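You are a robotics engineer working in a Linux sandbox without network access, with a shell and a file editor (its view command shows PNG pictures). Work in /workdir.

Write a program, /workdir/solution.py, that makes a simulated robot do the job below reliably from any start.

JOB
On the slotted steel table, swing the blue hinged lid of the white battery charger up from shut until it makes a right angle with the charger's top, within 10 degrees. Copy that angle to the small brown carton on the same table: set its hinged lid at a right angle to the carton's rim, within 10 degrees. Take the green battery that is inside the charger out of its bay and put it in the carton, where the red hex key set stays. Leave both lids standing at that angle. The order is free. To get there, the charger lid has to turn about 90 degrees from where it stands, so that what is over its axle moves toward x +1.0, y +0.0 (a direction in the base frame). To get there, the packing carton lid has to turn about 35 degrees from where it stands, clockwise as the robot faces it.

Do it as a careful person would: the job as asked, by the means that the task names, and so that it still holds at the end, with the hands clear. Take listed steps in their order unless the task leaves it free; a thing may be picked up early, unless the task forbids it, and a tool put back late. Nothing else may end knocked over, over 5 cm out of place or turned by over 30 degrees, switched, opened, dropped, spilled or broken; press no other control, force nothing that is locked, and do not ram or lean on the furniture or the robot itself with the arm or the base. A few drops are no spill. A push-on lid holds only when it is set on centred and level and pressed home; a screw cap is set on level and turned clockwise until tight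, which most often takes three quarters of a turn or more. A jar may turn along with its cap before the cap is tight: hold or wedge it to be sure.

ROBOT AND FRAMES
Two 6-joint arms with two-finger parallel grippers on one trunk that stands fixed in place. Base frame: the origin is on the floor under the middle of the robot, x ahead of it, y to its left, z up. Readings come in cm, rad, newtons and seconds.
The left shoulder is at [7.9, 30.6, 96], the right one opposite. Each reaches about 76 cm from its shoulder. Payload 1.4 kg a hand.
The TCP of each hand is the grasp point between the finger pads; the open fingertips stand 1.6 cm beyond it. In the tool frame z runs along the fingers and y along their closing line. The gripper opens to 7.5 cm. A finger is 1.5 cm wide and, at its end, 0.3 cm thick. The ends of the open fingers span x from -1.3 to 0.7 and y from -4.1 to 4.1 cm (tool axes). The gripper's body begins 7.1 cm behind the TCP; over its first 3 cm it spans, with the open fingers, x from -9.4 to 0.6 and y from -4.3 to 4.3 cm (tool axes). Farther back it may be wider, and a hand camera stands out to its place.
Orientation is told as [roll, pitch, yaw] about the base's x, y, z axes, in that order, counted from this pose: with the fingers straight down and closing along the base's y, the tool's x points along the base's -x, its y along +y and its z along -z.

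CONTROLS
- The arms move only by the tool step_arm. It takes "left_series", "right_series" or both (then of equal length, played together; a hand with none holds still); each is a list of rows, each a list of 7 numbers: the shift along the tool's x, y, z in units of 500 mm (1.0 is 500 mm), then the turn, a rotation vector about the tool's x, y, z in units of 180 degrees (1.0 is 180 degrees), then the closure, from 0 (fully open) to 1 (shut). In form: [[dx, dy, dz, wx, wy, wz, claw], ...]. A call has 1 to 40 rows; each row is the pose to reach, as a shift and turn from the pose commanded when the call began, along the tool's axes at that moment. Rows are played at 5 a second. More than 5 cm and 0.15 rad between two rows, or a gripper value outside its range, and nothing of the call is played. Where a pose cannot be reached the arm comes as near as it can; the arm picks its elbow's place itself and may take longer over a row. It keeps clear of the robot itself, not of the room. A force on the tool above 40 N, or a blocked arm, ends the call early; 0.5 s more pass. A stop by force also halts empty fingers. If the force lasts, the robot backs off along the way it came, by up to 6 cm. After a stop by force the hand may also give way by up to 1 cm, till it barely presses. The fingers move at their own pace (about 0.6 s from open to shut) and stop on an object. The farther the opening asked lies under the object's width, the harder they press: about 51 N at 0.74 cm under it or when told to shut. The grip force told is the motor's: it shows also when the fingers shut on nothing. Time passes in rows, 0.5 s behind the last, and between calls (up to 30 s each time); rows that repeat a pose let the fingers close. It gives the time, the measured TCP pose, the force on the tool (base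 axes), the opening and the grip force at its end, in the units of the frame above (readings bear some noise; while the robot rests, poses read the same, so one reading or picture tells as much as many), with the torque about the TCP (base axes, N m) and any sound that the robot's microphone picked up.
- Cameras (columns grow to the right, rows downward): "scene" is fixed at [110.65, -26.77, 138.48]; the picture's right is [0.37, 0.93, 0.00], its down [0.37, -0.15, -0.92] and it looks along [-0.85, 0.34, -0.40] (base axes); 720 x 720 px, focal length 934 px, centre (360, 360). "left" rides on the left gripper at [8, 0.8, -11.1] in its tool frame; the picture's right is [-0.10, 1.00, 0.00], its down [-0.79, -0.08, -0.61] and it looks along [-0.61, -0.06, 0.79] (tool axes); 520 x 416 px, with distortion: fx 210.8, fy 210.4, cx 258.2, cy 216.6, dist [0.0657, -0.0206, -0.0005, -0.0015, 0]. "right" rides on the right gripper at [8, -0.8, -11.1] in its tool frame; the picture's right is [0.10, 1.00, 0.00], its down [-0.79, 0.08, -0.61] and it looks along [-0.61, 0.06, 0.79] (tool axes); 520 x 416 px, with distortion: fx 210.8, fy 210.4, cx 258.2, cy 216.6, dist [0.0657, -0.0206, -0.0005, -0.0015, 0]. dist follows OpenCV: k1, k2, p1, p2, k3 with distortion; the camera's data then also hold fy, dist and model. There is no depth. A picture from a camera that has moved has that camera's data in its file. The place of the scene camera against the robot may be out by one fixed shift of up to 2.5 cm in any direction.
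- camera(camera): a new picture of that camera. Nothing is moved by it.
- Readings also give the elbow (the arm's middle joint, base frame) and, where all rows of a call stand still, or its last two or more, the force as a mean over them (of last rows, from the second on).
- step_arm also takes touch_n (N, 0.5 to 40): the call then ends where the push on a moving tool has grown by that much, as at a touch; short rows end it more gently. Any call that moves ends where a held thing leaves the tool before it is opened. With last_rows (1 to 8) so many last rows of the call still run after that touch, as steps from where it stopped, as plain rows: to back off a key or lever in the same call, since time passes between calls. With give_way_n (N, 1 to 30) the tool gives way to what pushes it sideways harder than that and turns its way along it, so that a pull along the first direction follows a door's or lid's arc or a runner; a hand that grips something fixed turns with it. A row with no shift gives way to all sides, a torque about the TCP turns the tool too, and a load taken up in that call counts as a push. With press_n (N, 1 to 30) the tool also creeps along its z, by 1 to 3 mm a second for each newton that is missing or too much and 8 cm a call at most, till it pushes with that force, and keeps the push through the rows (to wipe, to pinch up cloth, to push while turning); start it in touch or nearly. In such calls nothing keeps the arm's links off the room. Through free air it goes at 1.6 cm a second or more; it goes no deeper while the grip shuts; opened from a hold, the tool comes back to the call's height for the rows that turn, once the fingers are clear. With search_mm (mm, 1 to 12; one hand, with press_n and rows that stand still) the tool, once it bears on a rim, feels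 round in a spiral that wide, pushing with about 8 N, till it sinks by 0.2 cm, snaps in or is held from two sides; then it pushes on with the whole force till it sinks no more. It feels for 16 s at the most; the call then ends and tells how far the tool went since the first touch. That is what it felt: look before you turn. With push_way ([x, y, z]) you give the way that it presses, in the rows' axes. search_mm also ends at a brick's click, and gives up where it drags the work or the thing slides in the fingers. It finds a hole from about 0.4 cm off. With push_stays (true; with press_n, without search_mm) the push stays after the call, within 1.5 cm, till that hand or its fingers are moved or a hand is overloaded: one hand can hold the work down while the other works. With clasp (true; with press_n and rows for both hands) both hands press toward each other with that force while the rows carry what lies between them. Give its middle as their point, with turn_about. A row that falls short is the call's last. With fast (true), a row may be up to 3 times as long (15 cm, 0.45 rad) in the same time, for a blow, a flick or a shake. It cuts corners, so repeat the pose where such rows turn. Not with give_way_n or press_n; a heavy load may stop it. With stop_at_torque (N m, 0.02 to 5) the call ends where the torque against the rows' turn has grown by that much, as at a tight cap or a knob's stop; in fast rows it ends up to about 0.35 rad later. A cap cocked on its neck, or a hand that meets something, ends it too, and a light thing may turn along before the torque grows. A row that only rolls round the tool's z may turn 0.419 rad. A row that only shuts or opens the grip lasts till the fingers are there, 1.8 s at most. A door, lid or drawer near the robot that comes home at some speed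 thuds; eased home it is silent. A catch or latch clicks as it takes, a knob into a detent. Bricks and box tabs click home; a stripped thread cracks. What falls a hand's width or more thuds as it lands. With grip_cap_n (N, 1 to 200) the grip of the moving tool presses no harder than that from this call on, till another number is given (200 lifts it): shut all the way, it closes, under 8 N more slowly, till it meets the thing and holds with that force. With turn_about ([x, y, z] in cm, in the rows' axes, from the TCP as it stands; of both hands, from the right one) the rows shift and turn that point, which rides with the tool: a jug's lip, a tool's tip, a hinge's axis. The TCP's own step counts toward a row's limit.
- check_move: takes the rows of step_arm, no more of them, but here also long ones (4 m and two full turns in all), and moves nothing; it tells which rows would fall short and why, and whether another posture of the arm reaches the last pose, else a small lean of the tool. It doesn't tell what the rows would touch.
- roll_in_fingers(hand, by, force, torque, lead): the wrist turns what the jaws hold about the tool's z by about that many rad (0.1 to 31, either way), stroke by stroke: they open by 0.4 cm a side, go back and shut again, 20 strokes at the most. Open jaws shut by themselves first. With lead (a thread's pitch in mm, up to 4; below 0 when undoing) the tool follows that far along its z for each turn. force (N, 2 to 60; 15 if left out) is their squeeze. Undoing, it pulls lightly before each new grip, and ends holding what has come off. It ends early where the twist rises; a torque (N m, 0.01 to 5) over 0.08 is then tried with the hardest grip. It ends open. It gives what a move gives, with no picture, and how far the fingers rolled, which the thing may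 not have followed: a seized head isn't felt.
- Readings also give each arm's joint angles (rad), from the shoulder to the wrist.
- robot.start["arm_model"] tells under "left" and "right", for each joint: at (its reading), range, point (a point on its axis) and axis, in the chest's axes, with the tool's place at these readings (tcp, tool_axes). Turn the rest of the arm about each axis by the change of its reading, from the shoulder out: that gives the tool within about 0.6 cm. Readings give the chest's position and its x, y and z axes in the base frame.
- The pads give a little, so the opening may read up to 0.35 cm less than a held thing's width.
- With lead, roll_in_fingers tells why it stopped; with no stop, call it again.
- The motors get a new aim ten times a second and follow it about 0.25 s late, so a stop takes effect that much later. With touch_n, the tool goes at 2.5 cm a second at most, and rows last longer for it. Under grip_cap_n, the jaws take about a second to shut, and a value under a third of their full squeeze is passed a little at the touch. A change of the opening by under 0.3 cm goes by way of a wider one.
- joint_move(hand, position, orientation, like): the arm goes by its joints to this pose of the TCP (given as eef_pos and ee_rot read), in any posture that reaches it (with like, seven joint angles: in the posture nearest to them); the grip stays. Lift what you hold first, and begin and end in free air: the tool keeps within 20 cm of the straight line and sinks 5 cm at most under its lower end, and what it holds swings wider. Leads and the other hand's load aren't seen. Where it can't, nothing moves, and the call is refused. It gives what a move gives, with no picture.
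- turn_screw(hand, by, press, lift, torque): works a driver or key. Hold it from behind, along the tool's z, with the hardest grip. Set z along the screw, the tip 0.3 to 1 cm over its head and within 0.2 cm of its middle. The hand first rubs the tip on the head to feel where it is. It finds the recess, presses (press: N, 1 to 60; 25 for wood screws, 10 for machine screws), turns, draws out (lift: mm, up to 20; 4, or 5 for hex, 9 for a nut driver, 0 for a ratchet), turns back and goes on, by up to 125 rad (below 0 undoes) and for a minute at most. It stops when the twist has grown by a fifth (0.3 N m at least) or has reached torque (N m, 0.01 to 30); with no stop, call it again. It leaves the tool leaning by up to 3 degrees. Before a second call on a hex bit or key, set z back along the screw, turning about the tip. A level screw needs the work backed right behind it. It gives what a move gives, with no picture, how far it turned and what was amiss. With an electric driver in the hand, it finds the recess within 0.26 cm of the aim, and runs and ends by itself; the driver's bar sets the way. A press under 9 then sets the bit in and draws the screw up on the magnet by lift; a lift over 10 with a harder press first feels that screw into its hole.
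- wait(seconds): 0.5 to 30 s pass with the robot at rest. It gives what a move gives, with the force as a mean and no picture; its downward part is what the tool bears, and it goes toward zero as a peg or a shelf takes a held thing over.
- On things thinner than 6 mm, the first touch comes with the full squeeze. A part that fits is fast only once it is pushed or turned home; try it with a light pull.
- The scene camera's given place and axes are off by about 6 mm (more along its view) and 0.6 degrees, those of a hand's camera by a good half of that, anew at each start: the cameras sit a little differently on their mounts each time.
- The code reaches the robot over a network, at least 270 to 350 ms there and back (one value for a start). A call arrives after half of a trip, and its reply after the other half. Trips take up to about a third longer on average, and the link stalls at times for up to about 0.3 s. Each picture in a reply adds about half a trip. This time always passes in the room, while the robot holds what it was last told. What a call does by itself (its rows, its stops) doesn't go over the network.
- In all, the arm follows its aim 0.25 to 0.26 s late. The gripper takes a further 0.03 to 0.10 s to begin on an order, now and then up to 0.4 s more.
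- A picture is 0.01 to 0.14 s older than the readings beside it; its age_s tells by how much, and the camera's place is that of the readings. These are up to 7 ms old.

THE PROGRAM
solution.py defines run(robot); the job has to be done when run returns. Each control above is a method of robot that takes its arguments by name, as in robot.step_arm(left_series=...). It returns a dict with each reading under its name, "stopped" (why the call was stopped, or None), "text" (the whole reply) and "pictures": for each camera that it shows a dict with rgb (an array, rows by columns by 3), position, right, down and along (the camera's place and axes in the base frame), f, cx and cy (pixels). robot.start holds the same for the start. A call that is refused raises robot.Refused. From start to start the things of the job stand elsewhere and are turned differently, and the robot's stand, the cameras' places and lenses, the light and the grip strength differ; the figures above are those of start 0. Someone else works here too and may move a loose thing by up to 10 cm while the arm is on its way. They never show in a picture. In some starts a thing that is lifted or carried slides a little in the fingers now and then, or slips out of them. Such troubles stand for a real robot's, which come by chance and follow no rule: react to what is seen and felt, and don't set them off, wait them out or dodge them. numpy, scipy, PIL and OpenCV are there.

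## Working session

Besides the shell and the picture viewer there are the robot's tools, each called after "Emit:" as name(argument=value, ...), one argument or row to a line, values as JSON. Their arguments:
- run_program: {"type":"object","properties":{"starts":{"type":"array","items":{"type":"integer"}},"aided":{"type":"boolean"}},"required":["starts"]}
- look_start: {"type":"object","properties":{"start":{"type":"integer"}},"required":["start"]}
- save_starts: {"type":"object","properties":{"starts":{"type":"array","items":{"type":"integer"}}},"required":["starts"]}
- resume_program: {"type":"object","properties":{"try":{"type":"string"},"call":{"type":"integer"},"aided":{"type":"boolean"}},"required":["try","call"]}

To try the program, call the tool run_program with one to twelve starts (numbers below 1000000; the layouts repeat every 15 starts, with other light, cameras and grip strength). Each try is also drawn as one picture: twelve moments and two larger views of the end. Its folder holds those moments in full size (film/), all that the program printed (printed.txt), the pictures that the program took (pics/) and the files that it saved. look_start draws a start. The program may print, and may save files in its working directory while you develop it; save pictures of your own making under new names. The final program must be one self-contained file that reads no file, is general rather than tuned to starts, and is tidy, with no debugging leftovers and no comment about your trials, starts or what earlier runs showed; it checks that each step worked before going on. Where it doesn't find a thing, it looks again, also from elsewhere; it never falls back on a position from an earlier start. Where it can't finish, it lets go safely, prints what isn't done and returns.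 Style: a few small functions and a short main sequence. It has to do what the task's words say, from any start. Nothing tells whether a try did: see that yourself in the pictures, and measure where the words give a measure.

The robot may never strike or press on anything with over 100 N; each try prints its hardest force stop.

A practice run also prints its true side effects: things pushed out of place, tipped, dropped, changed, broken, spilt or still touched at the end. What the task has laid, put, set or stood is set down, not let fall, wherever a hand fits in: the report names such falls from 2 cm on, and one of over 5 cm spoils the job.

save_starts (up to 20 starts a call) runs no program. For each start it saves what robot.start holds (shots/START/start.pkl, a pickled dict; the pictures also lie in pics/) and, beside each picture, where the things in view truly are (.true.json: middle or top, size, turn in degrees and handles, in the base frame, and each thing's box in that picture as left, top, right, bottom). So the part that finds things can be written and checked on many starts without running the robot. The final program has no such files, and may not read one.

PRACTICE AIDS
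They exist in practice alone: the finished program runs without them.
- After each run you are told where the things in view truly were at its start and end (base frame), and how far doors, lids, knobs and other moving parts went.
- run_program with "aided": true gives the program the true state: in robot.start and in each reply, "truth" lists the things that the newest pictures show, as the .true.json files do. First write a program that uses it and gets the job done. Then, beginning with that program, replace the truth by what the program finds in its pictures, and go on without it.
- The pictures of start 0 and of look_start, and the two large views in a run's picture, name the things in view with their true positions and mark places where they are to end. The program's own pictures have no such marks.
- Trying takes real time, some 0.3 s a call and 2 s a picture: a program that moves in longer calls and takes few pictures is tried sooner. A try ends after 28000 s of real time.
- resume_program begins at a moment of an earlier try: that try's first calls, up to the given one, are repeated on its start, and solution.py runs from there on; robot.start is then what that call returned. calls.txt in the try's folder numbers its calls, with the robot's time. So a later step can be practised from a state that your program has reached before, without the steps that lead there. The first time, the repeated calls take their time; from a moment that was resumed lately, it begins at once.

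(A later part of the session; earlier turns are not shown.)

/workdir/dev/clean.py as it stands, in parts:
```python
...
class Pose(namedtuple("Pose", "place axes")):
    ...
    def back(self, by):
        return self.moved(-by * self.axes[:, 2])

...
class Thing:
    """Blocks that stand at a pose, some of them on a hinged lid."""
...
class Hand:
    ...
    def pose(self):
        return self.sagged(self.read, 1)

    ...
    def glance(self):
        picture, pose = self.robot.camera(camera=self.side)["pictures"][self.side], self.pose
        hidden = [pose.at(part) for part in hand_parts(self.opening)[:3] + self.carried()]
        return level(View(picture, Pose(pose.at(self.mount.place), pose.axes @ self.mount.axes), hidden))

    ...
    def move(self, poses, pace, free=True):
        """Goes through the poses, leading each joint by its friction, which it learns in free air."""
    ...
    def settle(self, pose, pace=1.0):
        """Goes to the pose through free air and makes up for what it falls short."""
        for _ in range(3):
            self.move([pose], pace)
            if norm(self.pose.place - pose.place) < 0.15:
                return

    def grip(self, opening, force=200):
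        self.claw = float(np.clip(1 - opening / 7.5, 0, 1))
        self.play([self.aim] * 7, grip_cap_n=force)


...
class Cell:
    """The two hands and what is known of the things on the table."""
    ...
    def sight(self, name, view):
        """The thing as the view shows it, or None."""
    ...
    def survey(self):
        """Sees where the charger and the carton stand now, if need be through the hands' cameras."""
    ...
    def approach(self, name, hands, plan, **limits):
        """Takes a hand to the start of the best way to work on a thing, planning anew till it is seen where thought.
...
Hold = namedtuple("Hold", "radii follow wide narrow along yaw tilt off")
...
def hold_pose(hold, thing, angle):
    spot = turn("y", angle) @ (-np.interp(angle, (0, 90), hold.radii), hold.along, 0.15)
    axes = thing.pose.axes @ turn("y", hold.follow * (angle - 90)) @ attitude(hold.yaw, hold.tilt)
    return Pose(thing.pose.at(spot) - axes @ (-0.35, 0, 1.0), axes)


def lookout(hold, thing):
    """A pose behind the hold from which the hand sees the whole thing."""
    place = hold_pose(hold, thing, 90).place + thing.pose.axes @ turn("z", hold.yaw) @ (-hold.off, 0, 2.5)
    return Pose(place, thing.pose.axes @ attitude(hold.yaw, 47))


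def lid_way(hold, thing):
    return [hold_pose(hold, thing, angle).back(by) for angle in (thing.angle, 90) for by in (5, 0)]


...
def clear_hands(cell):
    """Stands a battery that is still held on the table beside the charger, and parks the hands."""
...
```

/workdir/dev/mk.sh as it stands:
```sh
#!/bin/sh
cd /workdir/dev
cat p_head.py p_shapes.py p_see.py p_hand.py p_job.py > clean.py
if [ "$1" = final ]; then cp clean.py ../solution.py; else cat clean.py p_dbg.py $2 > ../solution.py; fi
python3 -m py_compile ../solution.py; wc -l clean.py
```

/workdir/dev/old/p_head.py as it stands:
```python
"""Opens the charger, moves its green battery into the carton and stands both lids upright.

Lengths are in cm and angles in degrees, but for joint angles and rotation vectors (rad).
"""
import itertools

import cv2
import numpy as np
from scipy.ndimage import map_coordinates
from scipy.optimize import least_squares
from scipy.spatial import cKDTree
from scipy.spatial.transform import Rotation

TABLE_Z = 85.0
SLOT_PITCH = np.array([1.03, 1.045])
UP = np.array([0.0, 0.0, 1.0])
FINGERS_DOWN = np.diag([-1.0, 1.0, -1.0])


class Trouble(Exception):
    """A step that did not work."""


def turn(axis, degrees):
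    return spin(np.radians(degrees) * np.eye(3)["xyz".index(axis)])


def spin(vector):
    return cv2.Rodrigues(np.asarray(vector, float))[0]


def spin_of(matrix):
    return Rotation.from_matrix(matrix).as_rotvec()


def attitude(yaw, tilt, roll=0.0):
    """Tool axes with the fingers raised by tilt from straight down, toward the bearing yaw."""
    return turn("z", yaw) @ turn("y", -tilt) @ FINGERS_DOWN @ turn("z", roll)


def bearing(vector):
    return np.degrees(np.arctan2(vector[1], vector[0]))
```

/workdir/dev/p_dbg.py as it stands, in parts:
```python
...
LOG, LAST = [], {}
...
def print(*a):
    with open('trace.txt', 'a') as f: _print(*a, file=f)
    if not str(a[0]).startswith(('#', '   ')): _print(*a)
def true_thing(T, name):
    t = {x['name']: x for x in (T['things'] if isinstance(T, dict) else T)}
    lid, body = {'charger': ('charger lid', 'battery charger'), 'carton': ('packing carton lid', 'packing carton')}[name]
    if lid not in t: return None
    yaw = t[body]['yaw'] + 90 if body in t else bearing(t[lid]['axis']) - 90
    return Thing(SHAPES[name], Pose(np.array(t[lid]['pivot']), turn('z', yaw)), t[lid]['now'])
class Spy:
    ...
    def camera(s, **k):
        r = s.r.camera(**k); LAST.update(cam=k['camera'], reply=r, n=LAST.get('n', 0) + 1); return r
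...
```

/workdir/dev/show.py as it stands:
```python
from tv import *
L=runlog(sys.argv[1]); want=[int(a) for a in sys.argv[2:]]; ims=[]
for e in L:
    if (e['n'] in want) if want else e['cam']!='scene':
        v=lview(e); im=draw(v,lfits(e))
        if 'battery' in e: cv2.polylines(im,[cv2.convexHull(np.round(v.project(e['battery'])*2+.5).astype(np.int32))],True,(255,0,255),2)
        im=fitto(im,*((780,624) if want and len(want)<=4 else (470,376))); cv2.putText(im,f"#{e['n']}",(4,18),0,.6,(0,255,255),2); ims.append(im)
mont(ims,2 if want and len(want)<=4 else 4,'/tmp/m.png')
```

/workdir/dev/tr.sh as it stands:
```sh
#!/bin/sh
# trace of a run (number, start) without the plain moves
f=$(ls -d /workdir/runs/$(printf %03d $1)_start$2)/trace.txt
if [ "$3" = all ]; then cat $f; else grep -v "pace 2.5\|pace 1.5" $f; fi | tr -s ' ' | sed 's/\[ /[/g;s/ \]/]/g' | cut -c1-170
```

```bash
cd /workdir/dev; ./tr.sh 17 303 all | sed -n '1,75p' | grep -v "scene" | cut -c1-150; echo =====;  ./tr.sh 17 310 all | sed -n '/battery \[/,$p' | grep -v scene | cut -c1-150 | head -80
```

```text
#2 t=11.8 move right pace 2.5 to [32. -35.98 103.] err [0.06 -0.06 0.06] F [0.2, 0.1, -3.0] open 7.52
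#3 grip right (7.5,) -> 7.52 0.1
#4 t=18.3 move left pace 2.5 to [32. 36.02 103.] err [-0.21 -0.07 0.27] F [0.3, -1.1, -0.4] open 7.53
#5 grip left (7.5,) -> 7.53 0.0
 chose right (0, 0, 46, 10)
#7 grip right (6.0,) -> 6.02 0.0
#8 t=30.9 move right pace 2.5 to [53.6 -17.14 102.64] err [-0.32 -0.04 0.06] F [-4.5, -2.5, -2.9] open 6.02
#9 t=30.9 look right at [54.14 -17.16 103.96] lean [-1.73 -2.09 1.17] sag [0.86 0.01 1.27]
#9 right charger [66.49 -17.17 91.9] yaw -0.5 angle -0.6 merit 69 | true [65. -17. 91.7] yaw 0.0 angle 0.1
stand_lid: there is no room or reach for the hand
#10 grip right (7.5,) -> 7.49 0.0
#11 t=37.5 move right pace 1.0 to [51.18 -17.17 106.6] err [-0.11 0.03 0.08] F [3.5, 0.8, 0.6] open 7.49
#12 grip right (7.5,) -> 7.49 0.1
 chose right (0, 0, 46, 7)
#14 grip right (6.0,) -> 5.99 0.0
#15 t=48.1 move right pace 2.5 to [56.44 -17.12 102.65] err [0.22 -0.14 -0.22] F [-5.1, -1.6, -2.1] open 5.99
#16 t=48.1 look right at [56.68 -17.22 102.45] lean [-1.92 -2.08 1.58] sag [0.9 0.01 1.25]
#16 right charger [66.53 -17.44 91.88] yaw -0.0 angle -0.6 merit 74 | true [65. -17. 91.7] yaw 0.0 angle 0.1
 chose right (0, 0, 50, 10)
#17 t=52.3 move right pace 2.5 to [55.69 -17.45 102.76] err [-0.12 -0.09 -0.32] F [5.2, 1.3, 1.8] open 5.99
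#18 t=52.3 look right at [55.57 -17.54 102.44] lean [-1.92 -2.08 1.58] sag [0.91 0. 1.25]
#18 right charger [66.57 -17.33 91.94] yaw 0.0 angle -0.6 merit 70 | true [65. -17. 91.7] yaw 0.0 angle 0.1
 chose right (0, 0, 50, 10)
#19 t=56.9 move right pace 2.5 to [53.46 -17.34 94.29] err [0.14 0.09 0.22] F [1.1, -0.1, 2.7] open 5.99
#20 t=56.9 look right at [53.65 -17.67 94.09] lean [-2.38 -2.09 0.68] sag [0.74 -0.1 1.1]
#20 right charger [66.46 -17.13 91.51] yaw 0.0 angle 0.5 merit 56 | true [65. -17. 91.7] yaw 0.0 angle 0.1
#21 t=61.0 move right pace 1.0 to [57.86 -17.14 91.83] err [0. 0.28 0.36] F [-3.3, -1.3, -0.2] open 5.99
#22 t=62.6 move right pace 1.0 to [57.86 -17.14 91.83] err [-0.04 -0.13 -0.16] F [-0.6, -0.5, 2.2] open 5.99
#23 t=64.3 move right pace 1.0 to [57.86 -17.14 91.83] err [-0.09 -0.04 -0.2] F [-0.8, -0.8, -3.2] open 5.99
#24 grip right (0.0, 2) -> 3.6 5.5
#25 t=74.1 move right pace 0.6 to [65.61 -17.12 99.88] err [-0.33 -0.38 -0.11] F [-7.7, -3.2, -2.7] open 3.61
#26 right charger [66.22 -17.35 91.76] yaw 0.0 angle 88.3 merit 51 | true [64.9 -17. 91.8] yaw -1.0 angle 88.6
#27 grip right (6.0,) -> 5.98 0.1
#28 t=81.2 move right pace 1.5 to [61.62 -17.38 103.16] err [0.2 0.01 -0.08] F [6.1, 0.9, 1.6] open 5.98
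 chose right (0, 0, 50, 10)
#29 t=84.0 move right pace 2.5 to [55.37 -17.35 102.63] err [0.08 0.12 0.24] F [2.2, 0.3, -0.2] open 5.98
#30 t=84.0 look right at [55.5 -16.88 103.02] lean [-1.95 -2.39 1.42] sag [0.99 0.01 0.96]
#30 right charger [66.4 -17.13 91.79] yaw -0.3 angle 87.6 merit 54 | true [64.9 -17. 91.7] yaw -1.0 angle 88.8
#31 t=84.0 look right at [55.48 -16.86 103.05] lean [-1.93 -2.36 1.46] sag [0.98 0.03 0.99]
#31 right battery [62.42 -14.08 88.8] standing charger [66.4 -17.13 91.79] 87.8 | true [([61.0, -13.9, 88.7], -91.0, 0), ([79.5, 14.9, 87.9], -65.0, 0
 chose right (8, 55, (-0.6, 0, 1.8))
#32 grip right (4.6,) -> 4.59 0.1
#33 t=93.2 move right pace 2.5 to [57.77 -14.7 93.47] err [0.34 -0.27 0.27] F [-0.1, -0.9, 1.6] open 4.59
#34 t=93.2 look right at [58.18 -15.2 93.64] lean [-2.24 -2.4 0.97] sag [0.9 -0.12 0.96]
#34 right battery [62.47 -14.15 88.74] standing charger [66.44 -17.2 91.73] 87.6 | true [([61.0, -13.9, 88.7], -91.0, 0), ([79.5, 14.9, 87.9], -65.0, 
#35 t=97.2 move right pace 1.0 to [61.87 -14.23 90.54] err [0.02 0.09 0.41] F [-5.9, -1.0, 1.0] open 4.59
#36 t=98.9 move right pace 1.0 to [61.87 -14.23 90.54] err [0.12 0.05 -0.03] F [0.1, 0.6, 1.3] open 4.59
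#37 grip right (0, 30) -> 2.49 26.9
#38 t=104.5 move right pace 0.7 to [62.05 -14.26 93.93] err [-0.18 -0.33 -1.08] F [0.4, 0.6, -2.4] open 2.49
 !! stopped in row 7 (right hand): the held thing left the tool; the commanded pose is now the measured one []
stow_battery: the right hand stopped short (stopped in row 7 (right hand): the held thing left the tool; the commanded pose is now the measured one)
#40 grip right (0, 30) -> 0.0 5.7
#41 grip right (2.5,) -> 2.52 0.0
#42 t=114.2 move right pace 1.0 to [55.43 -14.88 98.] err [-0.09 -0. 0.08] F [3.6, 0.1, 0.0] open 2.52
#43 grip right (7.5,) -> 7.48 0.0
#45 t=124.9 move right pace 2.5 to [32. -35.98 103.] err [-0.14 0.12 0.04] F [0.2, 0.4, -0.9] open 7.48
#46 grip right (7.5,) -> 7.48 0.1
#47 t=127.2 look right at [32.25 -35.47 104.33] lean [-0.94 -3.06 1.67] sag [0.52 -0.62 1.21]
#47 right battery [59.09 -13.96 91.17] standing charger [64.86 -17.48 91.67] 84.6 | true [([58.7, -13.9, 91.2], -93.0, 7)]
 chose right (0, 45, (-0.6, 0, 1.8))
#48 grip right (4.6,) -> 4.62 0.0
#49 t=136.9 move right pace 2.5 to [54.95 -13.96 96.51] err [-0.3 -0.21 0.05] F [-4.7, -2.1, -1.7] open 4.62
#50 t=136.9 look right at [54.6 -14.71 95.61] lean [-2.08 -2.37 1.4] sag [1.09 0. 0.9]
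#50 right battery [62.64 -14.23 88.72] standing charger [66.59 -17.3 91.72] 87.6 | true [([58.7, -13.9, 91.2], -93.0, 7), ([79.5, 14.9, 87.9], -65.0, 
 chose right (0, 55, (-0.6, 0, 1.8))
#51 t=141.5 move right pace 2.5 to [57.95 -14.14 93.39] err [-0.01 0.16 0.24] F [0.1, 0.0, 1.2] open 4.62
#52 t=141.5 look right at [57.86 -14.16 93.43] lean [-2.3 -2.01 1.16] sag [0.87 -0.04 0.88]
=====
#35 right battery [58.83 -14.69 88.72] standing charger [62.81 -17.72 91.72] 87.3 | true [([61.0, -13.9, 88.7], -91.0, 0), ([79.5, 14.9, 87.9], -65.0,
 chose right (8, 55, (-0.6, 0, 1.8))
#36 grip right (4.6,) -> 4.58 0.1
#37 t=106.4 move right pace 2.5 to [54.17 -15.31 93.39] err [-0.1 0.12 0.04] F [-0.3, -0.2, 2.1] open 4.58
#38 t=106.4 look right at [54.14 -15.45 93.51] lean [-2.76 7.69 0.66] sag [-1.77 -1.33 -2.63]
#38 right battery [58.84 -14.61 88.74] standing charger [62.82 -17.65 91.73] 87.0 | true [([61.0, -13.9, 88.7], -91.0, 0), ([79.5, 14.9, 87.9], -65.0,
#39 t=110.5 move right pace 1.0 to [58.25 -14.69 90.54] err [0.01 -0.09 -0.17] F [-4.6, -1.5, 0.4] open 4.58
#40 t=112.1 move right pace 1.0 to [58.25 -14.69 90.54] err [0.09 -0.05 0.17] F [-0.4, 1.2, -1.2] open 4.58
#41 t=113.8 move right pace 1.0 to [58.25 -14.69 90.54] err [-0.08 0.09 -0.26] F [1.1, 0.4, 1.0] open 4.58
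#42 grip right (0, 30) -> 2.51 29.8
#43 t=119.3 move right pace 0.7 to [58.15 -14.74 93.61] err [-0.03 -0.12 -0.78] F [0.7, 0.5, -3.6] open 2.51
 !! stopped in row 6 (right hand): the held thing left the tool; the commanded pose is now the measured one []
stow_battery: the right hand stopped short (stopped in row 6 (right hand): the held thing left the tool; the commanded pose is now the measured one)
#45 grip right (0, 30) -> 0.02 38.8
#46 grip right (2.52,) -> 2.52 0.0
#47 t=129.0 move right pace 1.0 to [51.57 -15.78 98.09] err [-0.07 0.02 0.04] F [4.5, 1.7, 0.7] open 2.52
#48 grip right (7.5,) -> 7.49 0.2
#50 t=139.4 move right pace 2.5 to [32. -36. 103.] err [-0.02 -0.19 -0.16] F [-0.5, 0.6, -2.0] open 7.49
#51 grip right (7.5,) -> 7.49 0.0
#52 t=141.6 look right at [32.01 -36.2 102.91] lean [-2.76 7.69 0.66] sag [-2.85 0.99 -1.95]
#52 right battery [54.97 -14.61 91.15] standing charger [61.64 -17.56 91.65] 85.5 | true [([58.5, -14.4, 91.2], -92.0, 7)]
 chose left (-25, 55, (-0.6, 0, 1.8))
#53 grip left (4.6,) -> 4.59 0.1
#54 t=152.8 move left pace 2.5 to [50.71 -12.62 95.81] err [0.26 0.14 -0.03] F [-3.7, 5.1, -1.2] open 4.59
#55 t=152.8 look left at [50.53 -12.08 94.99] lean [1.05 2.54 -1.53] sag [-0.44 0.4 -0.79]
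#55 left battery [58.53 -15.11 91.24] standing charger [64.41 -17.4 91.74] 87.0 | true [([58.5, -14.4, 91.2], -92.0, 7), ([79.5, 14.9, 87.9], -65.0, 0
stow_battery: there is no room or reach for the hand
#56 grip left (7.09,) -> 7.1 0.0
#57 t=159.9 move left pace 1.0 to [47.64 -10.72 97.43] err [0.01 0.06 -0.97] F [4.1, -4.0, 0.8] open 7.1
#58 grip left (7.5,) -> 7.52 0.2
#60 t=171.6 move left pace 2.5 to [32. 36. 103.] err [-0. 0.1 -0.24] F [-1.8, -2.3, -1.8] open 7.52
#61 grip left (7.5,) -> 7.52 0.1
#62 t=173.9 look right at [32.01 -36.2 102.91] lean [-2.76 7.69 0.66] sag [-2.85 0.99 -1.95]
#62 right battery [54.9 -14.43 91.13] standing charger [61.04 -17.72 91.63] 86.1 | true [([58.5, -14.4, 91.2], -92.0, 7)]
 chose left (-25, 55, (-0.6, 0, 1.8))
#63 grip left (4.6,) -> 4.62 0.1
#64 t=184.8 move left pace 2.5 to [50.64 -12.45 95.8] err [-0.03 0.01 0.48] F [-3.7, 5.5, -2.1] open 4.62
#65 t=184.8 look left at [50.6 -12.42 96.26] lean [1.1 2.62 -1.58] sag [-0.45 0.36 -0.83]
#65 left battery [58.62 -15.08 91.13] standing charger [62.53 -16.94 91.63] 86.5 | true [([58.5, -14.4, 91.2], -92.0, 7), ([79.5, 14.9, 87.9], -65.0, 
stow_battery: there is no room or reach for the hand
#66 grip left (7.12,) -> 7.07 0.0
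#67 t=191.9 move left pace 1.0 to [47.62 -11.05 98.55] err [0.19 -0.1 -0.18] F [4.9, -4.7, 1.3] open 7.07
#68 grip left (7.5,) -> 7.48 0.1
#70 t=203.5 move left pace 2.5 to [32. 36. 103.] err [0.08 -0.01 -0.2] F [-0.4, -1.6, -1.2] open 7.48
#71 grip left (7.5,) -> 7.48 0.0
#72 t=205.8 look right at [32.45 -36.53 103.38] lean [-3.32 5.37 2.15] sag [-2.4 0.66 -1.48]
#72 right battery [58.07 -13.68 88.67] standing charger [62.05 -16.72 91.67] 88.7 | true [([58.5, -14.4, 91.2], -92.0, 7)]
 chose right (0, 55, (-0.6, 0, 1.8))
#73 grip right (4.6,) -> 4.6 0.0
#74 t=215.3 move right pace 2.5 to [53.38 -13.64 93.34] err [0.05 0.05 0.42] F [-4.2, -1.3, -0.2] open 4.6
#75 t=215.3 look right at [52.53 -14.12 92.48] lean [-2.28 8.19 1.03] sag [-1.82 -1.45 -2.43]
#75 right battery [58.96 -14.62 88.75] standing charger [62.93 -17.66 91.75] 86.1 | true [([58.5, -14.4, 91.2], -92.0, 7), ([79.5, 14.9, 87.9], -65.0,
 chose right (0, 55, (-0.6, 0, 1.8))
#76 t=219.4 move right pace 2.5 to [54.27 -14.57 93.43] err [-0.11 0.27 -0.1] F [-3.9, -1.5, -0.6] open 4.6
#77 t=219.4 look right at [54.21 -14.25 93.39] lean [-2.36 8.02 1.18] sag [-1.75 -1.26 -2.53]
#77 right battery [58.99 -14.81 88.74] standing charger [62.96 -17.85 91.73] 86.3 | true [([58.5, -14.4, 91.2], -92.0, 7), ([79.5, 14.9, 87.9], -65.0,
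#78 t=223.6 move right pace 1.0 to [58.39 -14.81 90.54] err [-0.04 -0.04 -0.03] F [-4.4, -1.2, -0.7] open 4.6
#79 grip right (0, 30) -> 2.16 29.1
#80 t=229.1 move right pace 0.7 to [58.67 -14.84 94.23] err [0.04 -0.02 -0.21] F [0.0, 0.5, -3.4] open 2.16
#81 t=231.2 move right pace 1.5 to [55.38 -14.8 96.5] err [-0.22 -0.21 -0.55] F [4.0, 0.9, 0.1] open 2.16
 chose right (0, 15, ((-7.0), (-2.0), (-5.8)))
#83 t=257.1 move right pace 2.5 to [55.46 10.74 97.91] err [-0.04 -0.02 -0.48] F [-9.0, -7.1, -4.8] open 2.16
#84 t=257.1 look right at [55.95 10.3 97.47] lean [-3.53 7.65 0.12] sag [-1.18 -2.01 -3.21]
#84 right carton [54.76 17.88 91.29] yaw 66.4 angle 124.6 merit 70 | true [56.5 18.6 91.1] yaw 66.0 angle 125.0 keys [1.75 5.75]
 chose right (0, 15, ((-5.0), (-3.0), (-5.8)))
#85 t=279.6 move right pace 2.5 to [55.32 11.84 98.07] err [-0.12 -0.09 0.02] F [-8.2, -6.5, -2.4] open 2.16
#86 t=279.6 look right at [55.21 11.75 98.09] lean [-3.53 7.65 0.12] sag [-1.16 -2.04 -3.21]
#86 right carton [54.75 17.83 91.23] yaw 66.2 angle 125.0 merit 80 | true [56.5 18.6 91.1] yaw 66.0 angle 125.0 keys [1.75 5.75]
#87 t=285.5 move right pace 1.0 to [55.28 11.8 90.82] err [-0.49 -0.08 -1.02] F [2.2, 1.6, -0.2] open 2.16
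#88 t=287.8 move right pace 0.3 to [55.28 11.8 89.87] err [-0.03 -0.15 -0.21] F [2.2, 2.2, 1.0] open 2.16
#89 grip right (3.96,) -> 3.97 0.1
#90 t=292.9 move right pace 1.2 to [55.28 11.8 97.52] err [0.07 0.1 1.04] F [-7.5, -5.3, -2.9] open 3.97
#91 t=292.9 look right at [55.65 11.86 98.6] lean [-3.41 7.09 -0.65] sag [-0.81 -2. -3.25]
#91 right battery NOT SEEN | true [([55.2, 10.2, 87.8], -42.0, 0), ([79.5, 14.9, 87.9], -65.0, 0)]
#94 t=313.0 move right pace 2.5 to [32. -36. 103.] err [-0.02 -0.03 0.19] F [-0.8, 2.5, -2.7] open 3.97
#95 grip right (7.5,) -> 7.49 0.1
 chose left (9.3, -90, 73, 10)
#97 t=322.8 move left pace 2.5 to [37.92 26.47 101.] err [0.09 -0.19 -0.01] F [-0.8, 1.1, 1.3] open 7.48
#98 t=322.8 look left at [38.68 26.28 101.87] lean [0.67 0.72 -1.26] sag [-0.39 -0.13 -0.11]
#98 left carton [56.37 18.27 91.11] yaw 66.6 angle 124.1 merit 123 | true [56.5 18.6 91.1] yaw 66.0 angle 125.0 keys [1.6 5.6]
```

```bash
cd /workdir/dev; ./tr.sh 17 303 all | sed -n '/^#52/,/^#75/p' | grep -v "scene" | cut -c1-150; python3 show.py 17:310 55 75 84 91
```

```text
#52 t=141.5 look right at [57.86 -14.16 93.43] lean [-2.3 -2.01 1.16] sag [0.87 -0.04 0.88]
#52 right battery [62.55 -14.22 88.75] standing charger [66.5 -17.29 91.74] 87.4 | true [([58.7, -13.9, 91.2], -93.0, 7), ([79.5, 14.9, 87.9], -65.0, 
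#53 t=145.6 move right pace 1.0 to [61.95 -14.21 90.55] err [-0.02 0.07 -0.3] F [-5.1, -1.7, -0.3] open 4.62
#54 t=147.3 move right pace 1.0 to [61.95 -14.21 90.55] err [0.07 0.02 -0.23] F [-2.0, -0.4, -1.4] open 4.62
#55 t=148.9 move right pace 1.0 to [61.95 -14.21 90.55] err [-0.11 -0.11 -0.38] F [5.7, 0.9, 0.0] open 4.62
#56 grip right (0, 30) -> 2.24 26.5
#57 t=154.8 move right pace 0.7 to [61.76 -14.35 93.49] err [-0.12 0.07 -0.14] F [0.8, -0.9, -3.1] open 2.24
#58 t=156.9 move right pace 1.5 to [58.51 -14.28 95.83] err [-0.17 -0.12 -0.23] F [4.8, 1.5, 0.0] open 2.24
 chose right (7, 15, ((-7.0), (-3.0), (-5.8)))
#60 t=183.4 move right pace 2.5 to [58.98 2.35 97.51] err [-0. -0.03 0.26] F [0.7, -0.3, 0.1] open 2.24
#61 t=183.4 look right at [59.22 2.38 98.07] lean [-2.25 -2.67 0.88] sag [1.01 -0.1 0.67]
#61 right carton [59.79 10.06 91.23] yaw 78.5 angle 125.0 merit 88 | true [58.4 10.4 91.1] yaw 79.0 angle 125.0 keys [1.45 5.45]
#62 t=189.3 move right pace 1.0 to [60.97 2.05 90.31] err [-0.48 -0.36 -0.99] F [-4.8, -2.1, -0.3] open 2.24
#63 t=191.6 move right pace 0.3 to [60.97 2.05 89.36] err [-0.03 -0.04 0.02] F [6.9, 4.3, -0.7] open 2.24
#64 grip right (4.04,) -> 4.05 0.2
stow_battery: the right hand cannot reach there
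#65 grip right (6.55,) -> 6.56 0.1
#66 t=199.1 move right pace 1.0 to [58.78 0.14 92.14] err [0.21 0.18 0.55] F [5.4, 3.1, 1.3] open 6.56
#67 grip right (7.5,) -> 7.43 0.0
#69 t=211.2 move right pace 2.5 to [32. -35.98 103.] err [0.12 0.14 0.56] F [-0.2, 1.0, -1.1] open 7.43
#70 grip right (7.5,) -> 7.43 0.0
#71 t=213.5 look right at [33.02 -35.01 104.] lean [0.67 -4.15 2.18] sag [1.11 -0.24 0.46]
#71 right battery NOT SEEN | true [([57.8, 1.0, 87.8], -49.0, 0)]
 chose left (9.3, -90, 73, 10)
#75 t=230.7 move left pace 2.5 to [37.87 14.52 101.23] err [0.05 0.11 -0.38] F [-1.3, 2.6, -1.0] open 7.53
```

View /tmp/m.png

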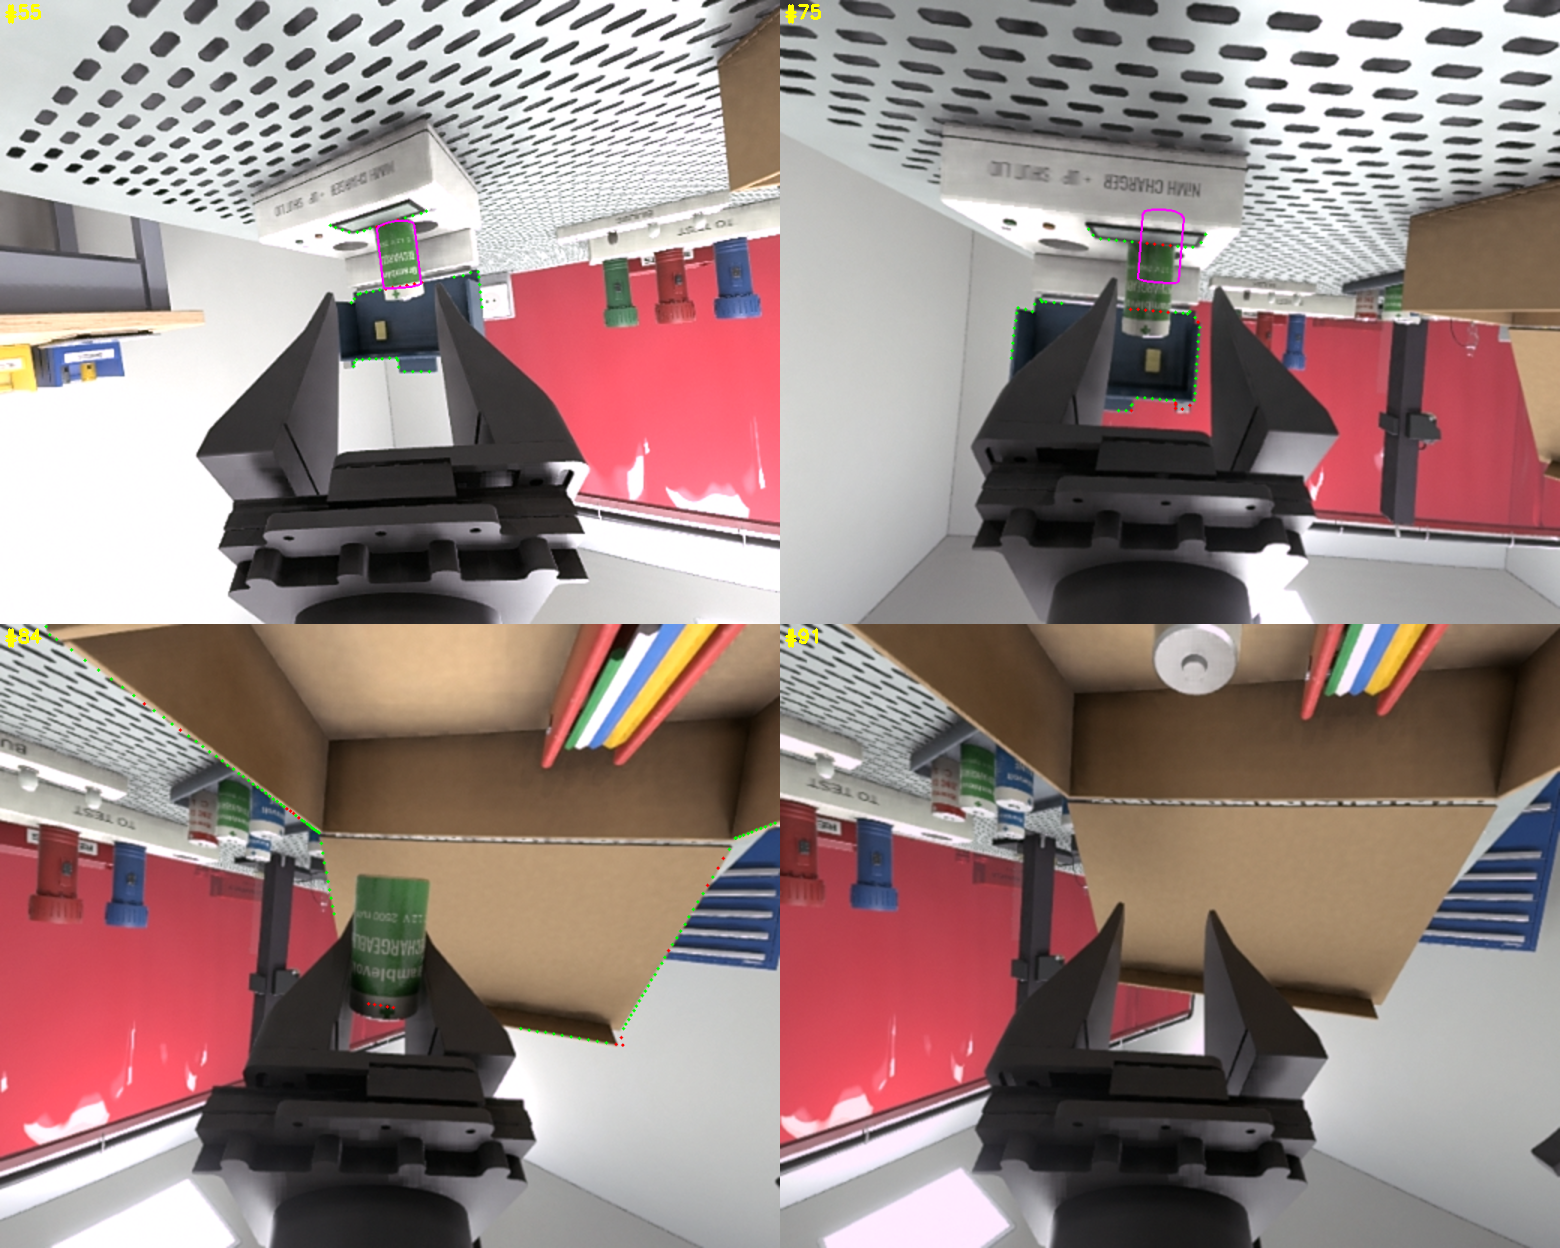

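```bash
cd /workdir/dev; cat > x_swing.py <<'E'

def _run(robot):
    cell = Cell(robot); clear_hands(cell); cell.survey()
    hand = cell.hands[0]
    def truth():
        T = true_thing(robot.camera(camera="right")["truth"], "charger"); return T
    for cap, r1 in ((2, 8.0), (1, 8.0), (2, 7.7), (1, 7.7), (4, 7.7)):
        hold = Hold((7.55, r1), 0.16, 6.0, 0.0, 0, 0, 46, 10)
        cell.approach("charger", [hand], lambda t: (6.0, {hold: [lookout(hold, t), *lid_way(hold, t)]}), target="charger")
        cell.approach("charger", [hand], lambda t: (6.0, {hold: lid_way(hold, t)}), target="charger")
        thing = cell.things["charger"]; T0 = truth()
        hand.settle(hold_pose(hold, thing, thing.angle)); hand.grip(0, cap); g0 = LAST['step']['right_gripper_force']
        hand.move([hold_pose(hold, thing, a) for a in np.linspace(0, 90, 8)], 0.6, free=False)
        T1 = truth(); e = hand.pose.place - hold_pose(hold, thing, 90).place; g1 = LAST['step']['right_gripper_force']
        seen = cell.sight("charger", hand.glance()) or thing
        hand.move([hold_pose(hold._replace(radii=(7.3, 7.7)), seen, a) for a in np.linspace(seen.angle, -4, 8)], 0.6, free=False)
        T2 = truth(); hand.grip(6.0); hand.move([hand.pose.back(5)], 1.5)
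        cell.things["charger"] = Thing(seen.shape, seen.pose, 0)
        print(f"R cap {cap} r1 {r1} grip {g0} {g1} from {T0.angle} to {T1.angle} slid {(T1.pose.place - T0.pose.place)} err {e} | back {T2.angle} {(T2.pose.place - T1.pose.place)[:2]}")
E
./mk.sh dev x_swing.py
```

```text
946 clean.py
```

Emit:
run_program(
  starts=[307,312,120],
  aided=true,
)

```text
start 307: the program ran to its end; ended at 96 s after 33 calls; force stops 0; side effects: charger lid is still touched; picture: runs/018_start307/film.png
truly, at the start (base frame, cm): charger lid middle [56.0, -22.0, 91.2], turned to 0.1 degrees (shut 0.0, open 105.0); packing carton lid middle [58.6, 9.5, 97.6], turned to 125.0 degrees (shut 0.0, open 125.0); packing carton middle [50.2, 1.9, 88.0], turned -48.0 degrees; battery charger middle [55.2, -22.0, 88.2], turned -90.0 degrees; hex key set middle [47.9, 4.5, 86.7], turned -138.0 degrees; battery charger cord middle [67.9, -25.9, 86.5]; alkaline battery middle [69.3, 15.8, 87.9], turned -140.0 degrees; alkaline battery middle [69.3, 10.1, 87.9], turned -115.0 degrees; battery charger plug middle [77.9, -30.0, 87.1], turned -90.0 degrees; battery tray middle [74.5, 13.0, 85.8], turned -88.0 degrees; rechargeable battery middle [74.5, 9.9, 87.9], turned -65.0 degrees; alkaline battery middle [79.7, 15.4, 87.9], turned -40.0 degrees; zinc carbon battery middle [79.7, 9.7, 87.9], turned -15.0 degrees
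truly, at the end (base frame, cm): charger lid middle [58.9, -21.8, 94.6], turned to 51.5 degrees (shut 0.0, open 105.0); packing carton lid middle [58.6, 9.5, 97.6], turned to 125.0 degrees (shut 0.0, open 125.0); rechargeable battery middle [57.9, -18.8, 88.7], turned -92.0 degrees; packing carton middle [50.2, 1.9, 88.0], turned -48.0 degrees; battery charger middle [57.1, -21.8, 88.2], turned -92.0 degrees; battery charger cord middle [69.5, -26.1, 86.7]; battery charger plug middle [79.3, -30.3, 87.1], turned -91.0 degrees; hex key set middle [47.9, 4.5, 86.7], turned -138.0 degrees; alkaline battery middle [69.3, 10.1, 87.9], turned -115.0 degrees; blackened torch bulb middle [86.5, -5.0, 86.9], turned -90.0 degrees; bulb rack middle [86.5, -3.0, 85.8], turned -90.0 degrees; rechargeable battery middle [74.5, 9.9, 87.9], turned -65.0 degrees; torch bulb middle [86.5, -1.0, 86.9], turned -90.0 degrees; zinc carbon battery middle [79.7, 9.7, 87.9], turned -15.0 degrees; torch bulb middle [86.5, 3.0, 86.9], turned -90.0 degrees; alkaline battery middle [69.3, 15.8, 87.9], turned -140.0 degrees
truly, parts that move: charger lid turns from 0 (shut) to 105 (open) degrees: 0.1 at the start, -0 to 73.4 on the way, 51.5 at the end; packing carton lid turns from 0 (shut) to 125 (open) degrees: 125 at the start, 125 to 125 on the way, 125 at the end; second sprung charger contact slides from 0 (shut) to 2 (open) mm: -0 at the start, -0 to -0 on the way, -0 at the end; first sprung charger contact slides from 0 (shut) to 2 (open) mm: -0 at the start, -0 to 0.7 on the way, 0.7 at the end
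R cap 2 r1 8.0 grip 6.9 4.8 from 0.1 to 73.4 slid [1.7 0.  0. ] err [-1.05  0.23 -0.35] | back -0.0 [0.1 0. ]
Traceback (most recent call last):
  File "solution.py", line 1009, in run
    try: _run(Spy(robot))
         ~~~~^^^^^^^^^^^^
  File "solution.py", line 1024, in _run
    hand.move([hold_pose(hold, thing, a) for a in np.linspace(0, 90, 8)], 0.6, free=False)
    ~~~~~~~~~^^^^^^^^^^^^^^^^^^^^^^^^^^^^^^^^^^^^^^^^^^^^^^^^^^^^^^^^^^^^^^^^^^^^^^^^^^^^^
  File "solution.py", line 979, in g
    out = f(self, *a, **k); after(self, out, *a, **k); return out
  File "solution.py", line 586, in move
    self.play(aims + aims[-1:] * 3)
    ~~~~~~~~~^^^^^^^^^^^^^^^^^^^^^^
  File "solution.py", line 568, in play
    raise Trouble(f"the {self.side} hand stopped short ({reply['stopped'] or 'out of reach'})")
<run_path>.Trouble: the right hand stopped short (stopped in row 17 (right hand): the held thing left the tool; the commanded pose is now the measured one)

start 312: the program ran to its end; ended at 99 s after 35 calls; force stops 0; side effects: none; picture: runs/018_start312/film.png
truly, at the start (base frame, cm): charger lid middle [51.0, -22.0, 91.2], turned to 0.1 degrees (shut 0.0, open 105.0); packing carton lid middle [49.8, 21.8, 97.6], turned to 125.0 degrees (shut 0.0, open 125.0); packing carton middle [45.2, 11.4, 88.0], turned -24.0 degrees; battery charger middle [50.2, -22.0, 88.2], turned -90.0 degrees; hex key set middle [42.0, 12.8, 86.7], turned -114.0 degrees; alkaline battery middle [64.3, 15.8, 87.9], turned -140.0 degrees; battery charger cord middle [62.9, -25.9, 86.5]; alkaline battery middle [64.3, 10.1, 87.9], turned -115.0 degrees; battery tray middle [69.5, 13.0, 85.8], turned -88.0 degrees; rechargeable battery middle [69.5, 9.9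, 87.9], turned -65.0 degrees; alkaline battery middle [74.7, 15.4, 87.9], turned -40.0 degrees; zinc carbon battery middle [74.7, 9.7, 87.9], turned -15.0 degrees; limit switch roller lever middle [74.3, 51.6, 87.6], turned to -0.0 degrees (shut 0.0, open 9.0); optical fibre middle [80.0, 44.8, 91.0]; torch head middle [77.3, 57.7, 90.1], turned -90.0 degrees; torch bulb middle [81.5, 3.0, 86.9], turned -90.0 degrees
truly, at the end (base frame, cm): charger lid middle [50.6, -22.0, 91.2], turned to 0.0 degrees (shut 0.0, open 105.0); packing carton lid middle [49.8, 21.8, 97.6], turned to 125.0 degrees (shut 0.0, open 125.0); packing carton middle [45.2, 11.4, 88.0], turned -24.0 degrees; battery charger middle [49.9, -22.0, 88.2], turned -93.0 degrees; battery charger cord middle [62.6, -26.2, 86.5]; hex key set middle [42.0, 12.8, 86.7], turned -114.0 degrees; alkaline battery middle [64.3, 10.1, 87.9], turned -115.0 degrees; blackened torch bulb middle [81.5, -5.0, 86.9], turned -90.0 degrees; rechargeable battery middle [69.5, 9.9, 87.9], turned -65.0 degrees; bulb rack middle [81.5, -3.0, 85.8], turned -90.0 degrees; torch bulb middle [81.5, -1.0, 86.9], turned -90.0 degrees; alkaline battery middle [64.3, 15.8, 87.9], turned -140.0 degrees; battery tray middle [69.5, 13.0, 85.8], turned -88.0 degrees; zinc carbon battery middle [74.7, 9.7, 87.9], turned -15.0 degrees; torch bulb middle [81.5, 3.0, 86.9], turned -90.0 degrees
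truly, parts that move: charger lid turns from 0 (shut) to 105 (open) degrees: 0.1 at the start, -0 to 87.1 on the way, 0 at the end; packing carton lid turns from 0 (shut) to 125 (open) degrees: 125 at the start, 125 to 125 on the way, 125 at the end; limit switch roller lever turns from 0 (shut) to 9 (open) degrees: -0 at the start, -0 to -0 on the way, -0 at the end; first sprung charger contact slides from 0 (shut) to 2 (open) mm: -0 at the start, -0 to 0.7 on the way, 0.7 at the end; second sprung charger contact slides from 0 (shut) to 2 (open) mm: -0 at the start, -0 to -0 on the way, -0 at the end
R cap 2 r1 8.0 grip 7.0 6.1 from 0.1 to 87.1 slid [-0.2 -0.1  0. ] err [-0.39 -0.17 -0.05] | back -0.0 [-0.1 -0.1]
Traceback (most recent call last):
  File "solution.py", line 1009, in run
    try: _run(Spy(robot))
         ~~~~^^^^^^^^^^^^
  File "solution.py", line 1024, in _run
    hand.move([hold_pose(hold, thing, a) for a in np.linspace(0, 90, 8)], 0.6, free=False)
    ~~~~~~~~~^^^^^^^^^^^^^^^^^^^^^^^^^^^^^^^^^^^^^^^^^^^^^^^^^^^^^^^^^^^^^^^^^^^^^^^^^^^^^
  File "solution.py", line 979, in g
    out = f(self, *a, **k); after(self, out, *a, **k); return out
  File "solution.py", line 586, in move
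    self.play(aims + aims[-1:] * 3)
    ~~~~~~~~~^^^^^^^^^^^^^^^^^^^^^^
  File "solution.py", line 568, in play
    raise Trouble(f"the {self.side} hand stopped short ({reply['stopped'] or 'out of reach'})")
<run_path>.Trouble: the right hand stopped short (stopped in row 9 (right hand): the held thing left the tool; the commanded pose is now the measured one)

start 120: the program ran to its end; ended at 237 s after 83 calls; force stops 0; side effects: none; picture: runs/018_start120/film.png
truly, at the start (base frame, cm): charger lid middle [56.0, -17.0, 91.2], turned to 0.1 degrees (shut 0.0, open 105.0); packing carton lid middle [43.0, 23.1, 97.6], turned to 125.0 degrees (shut 0.0, open 125.0); packing carton middle [48.6, 13.2, 88.0], turned 30.0 degrees; battery charger middle [55.2, -17.0, 88.2], turned -90.0 degrees; battery charger cord middle [67.9, -20.9, 86.5]; hex key set middle [45.6, 11.5, 86.7], turned -60.0 degrees; alkaline battery middle [69.3, 20.8, 87.9], turned -140.0 degrees; alkaline battery middle [69.3, 15.1, 87.9], turned -115.0 degrees; battery tray middle [74.5, 18.0, 85.8], turned -88.0 degrees; limit switch roller lever middle [79.3, 56.6, 87.6], turned to -0.0 degrees (shut 0.0, open 9.0); rechargeable battery middle [74.5, 14.9, 87.9], turned -65.0 degrees
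truly, at the end (base frame, cm): charger lid middle [55.8, -16.8, 91.2], turned to 0.0 degrees (shut 0.0, open 105.0); packing carton lid middle [43.0, 23.1, 97.6], turned to 125.0 degrees (shut 0.0, open 125.0); packing carton middle [48.6, 13.2, 88.0], turned 30.0 degrees; battery charger middle [55.1, -16.8, 88.2], turned -92.0 degrees; battery charger cord middle [67.7, -21.0, 86.5]; hex key set middle [45.6, 11.5, 86.7], turned -60.0 degrees; alkaline battery middle [69.3, 15.1, 87.9], turned -115.0 degrees; rechargeable battery middle [74.5, 14.9, 87.9], turned -65.0 degrees; alkaline battery middle [69.3, 20.8, 87.9], turned -140.0 degrees; blackened torch bulb middle [86.5, 0.0, 86.9], turned -90.0 degrees; bulb rack middle [86.5, 2.0, 85.8], turned -90.0 degrees; battery tray middle [74.5, 18.0, 85.8], turned -88.0 degrees
truly, parts that move: charger lid turns from 0 (shut) to 105 (open) degrees: 0.1 at the start, -0 to 87.8 on the way, 0 at the end; packing carton lid turns from 0 (shut) to 125 (open) degrees: 125 at the start, 125 to 125 on the way, 125 at the end; limit switch roller lever turns from 0 (shut) to 9 (open) degrees: -0 at the start, -0 to -0 on the way, -0 at the end; second sprung charger contact slides from 0 (shut) to 2 (open) mm: -0 at the start, -0 to -0 on the way, -0 at the end; first sprung charger contact slides from 0 (shut) to 2 (open) mm: -0 at the start, -0 to 0.7 on the way, 0.7 at the end
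R cap 2 r1 8.0 grip 4.9 5.3 from 0.1 to 87.5 slid [0. 0. 0.] err [-0.19 -0.2   0.12] | back -0.0 [0. 0.]
R cap 1 r1 8.0 grip 5.1 3.9 from 0.0 to 85.3 slid [-0.1  0.   0. ] err [-0.29 -0.14  0.12] | back -0.0 [0. 0.]
R cap 2 r1 7.7 grip 4.9 5.6 from 0.0 to 87.1 slid [0.1 0.  0. ] err [-0.1  -0.15  0.45] | back -0.0 [0. 0.]
R cap 1 r1 7.7 grip 4.8 4.5 from 0.0 to 87.8 slid [-0.1  0.   0. ] err [-0.17 -0.25  0.33] | back -0.0 [0. 0.]
R cap 4 r1 7.7 grip 4.7 5.7 from 0.0 to 87.1 slid [-0.1  0.   0.1] err [-0.34 -0.04  0.48] | back -0.0 [0. 0.]
```

```bash
cd /workdir/dev; sed -i 's/((2, 8.0), (1, 8.0), (2, 7.7), (1, 7.7), (4, 7.7))/((2, 7.7), (3, 7.7), (3, 7.4), (2, 7.4), (3, 8.0), (5, 7.4), (3, 7.1))/' x_swing.py; ./mk.sh dev x_swing.py
```

```text
946 clean.py
```

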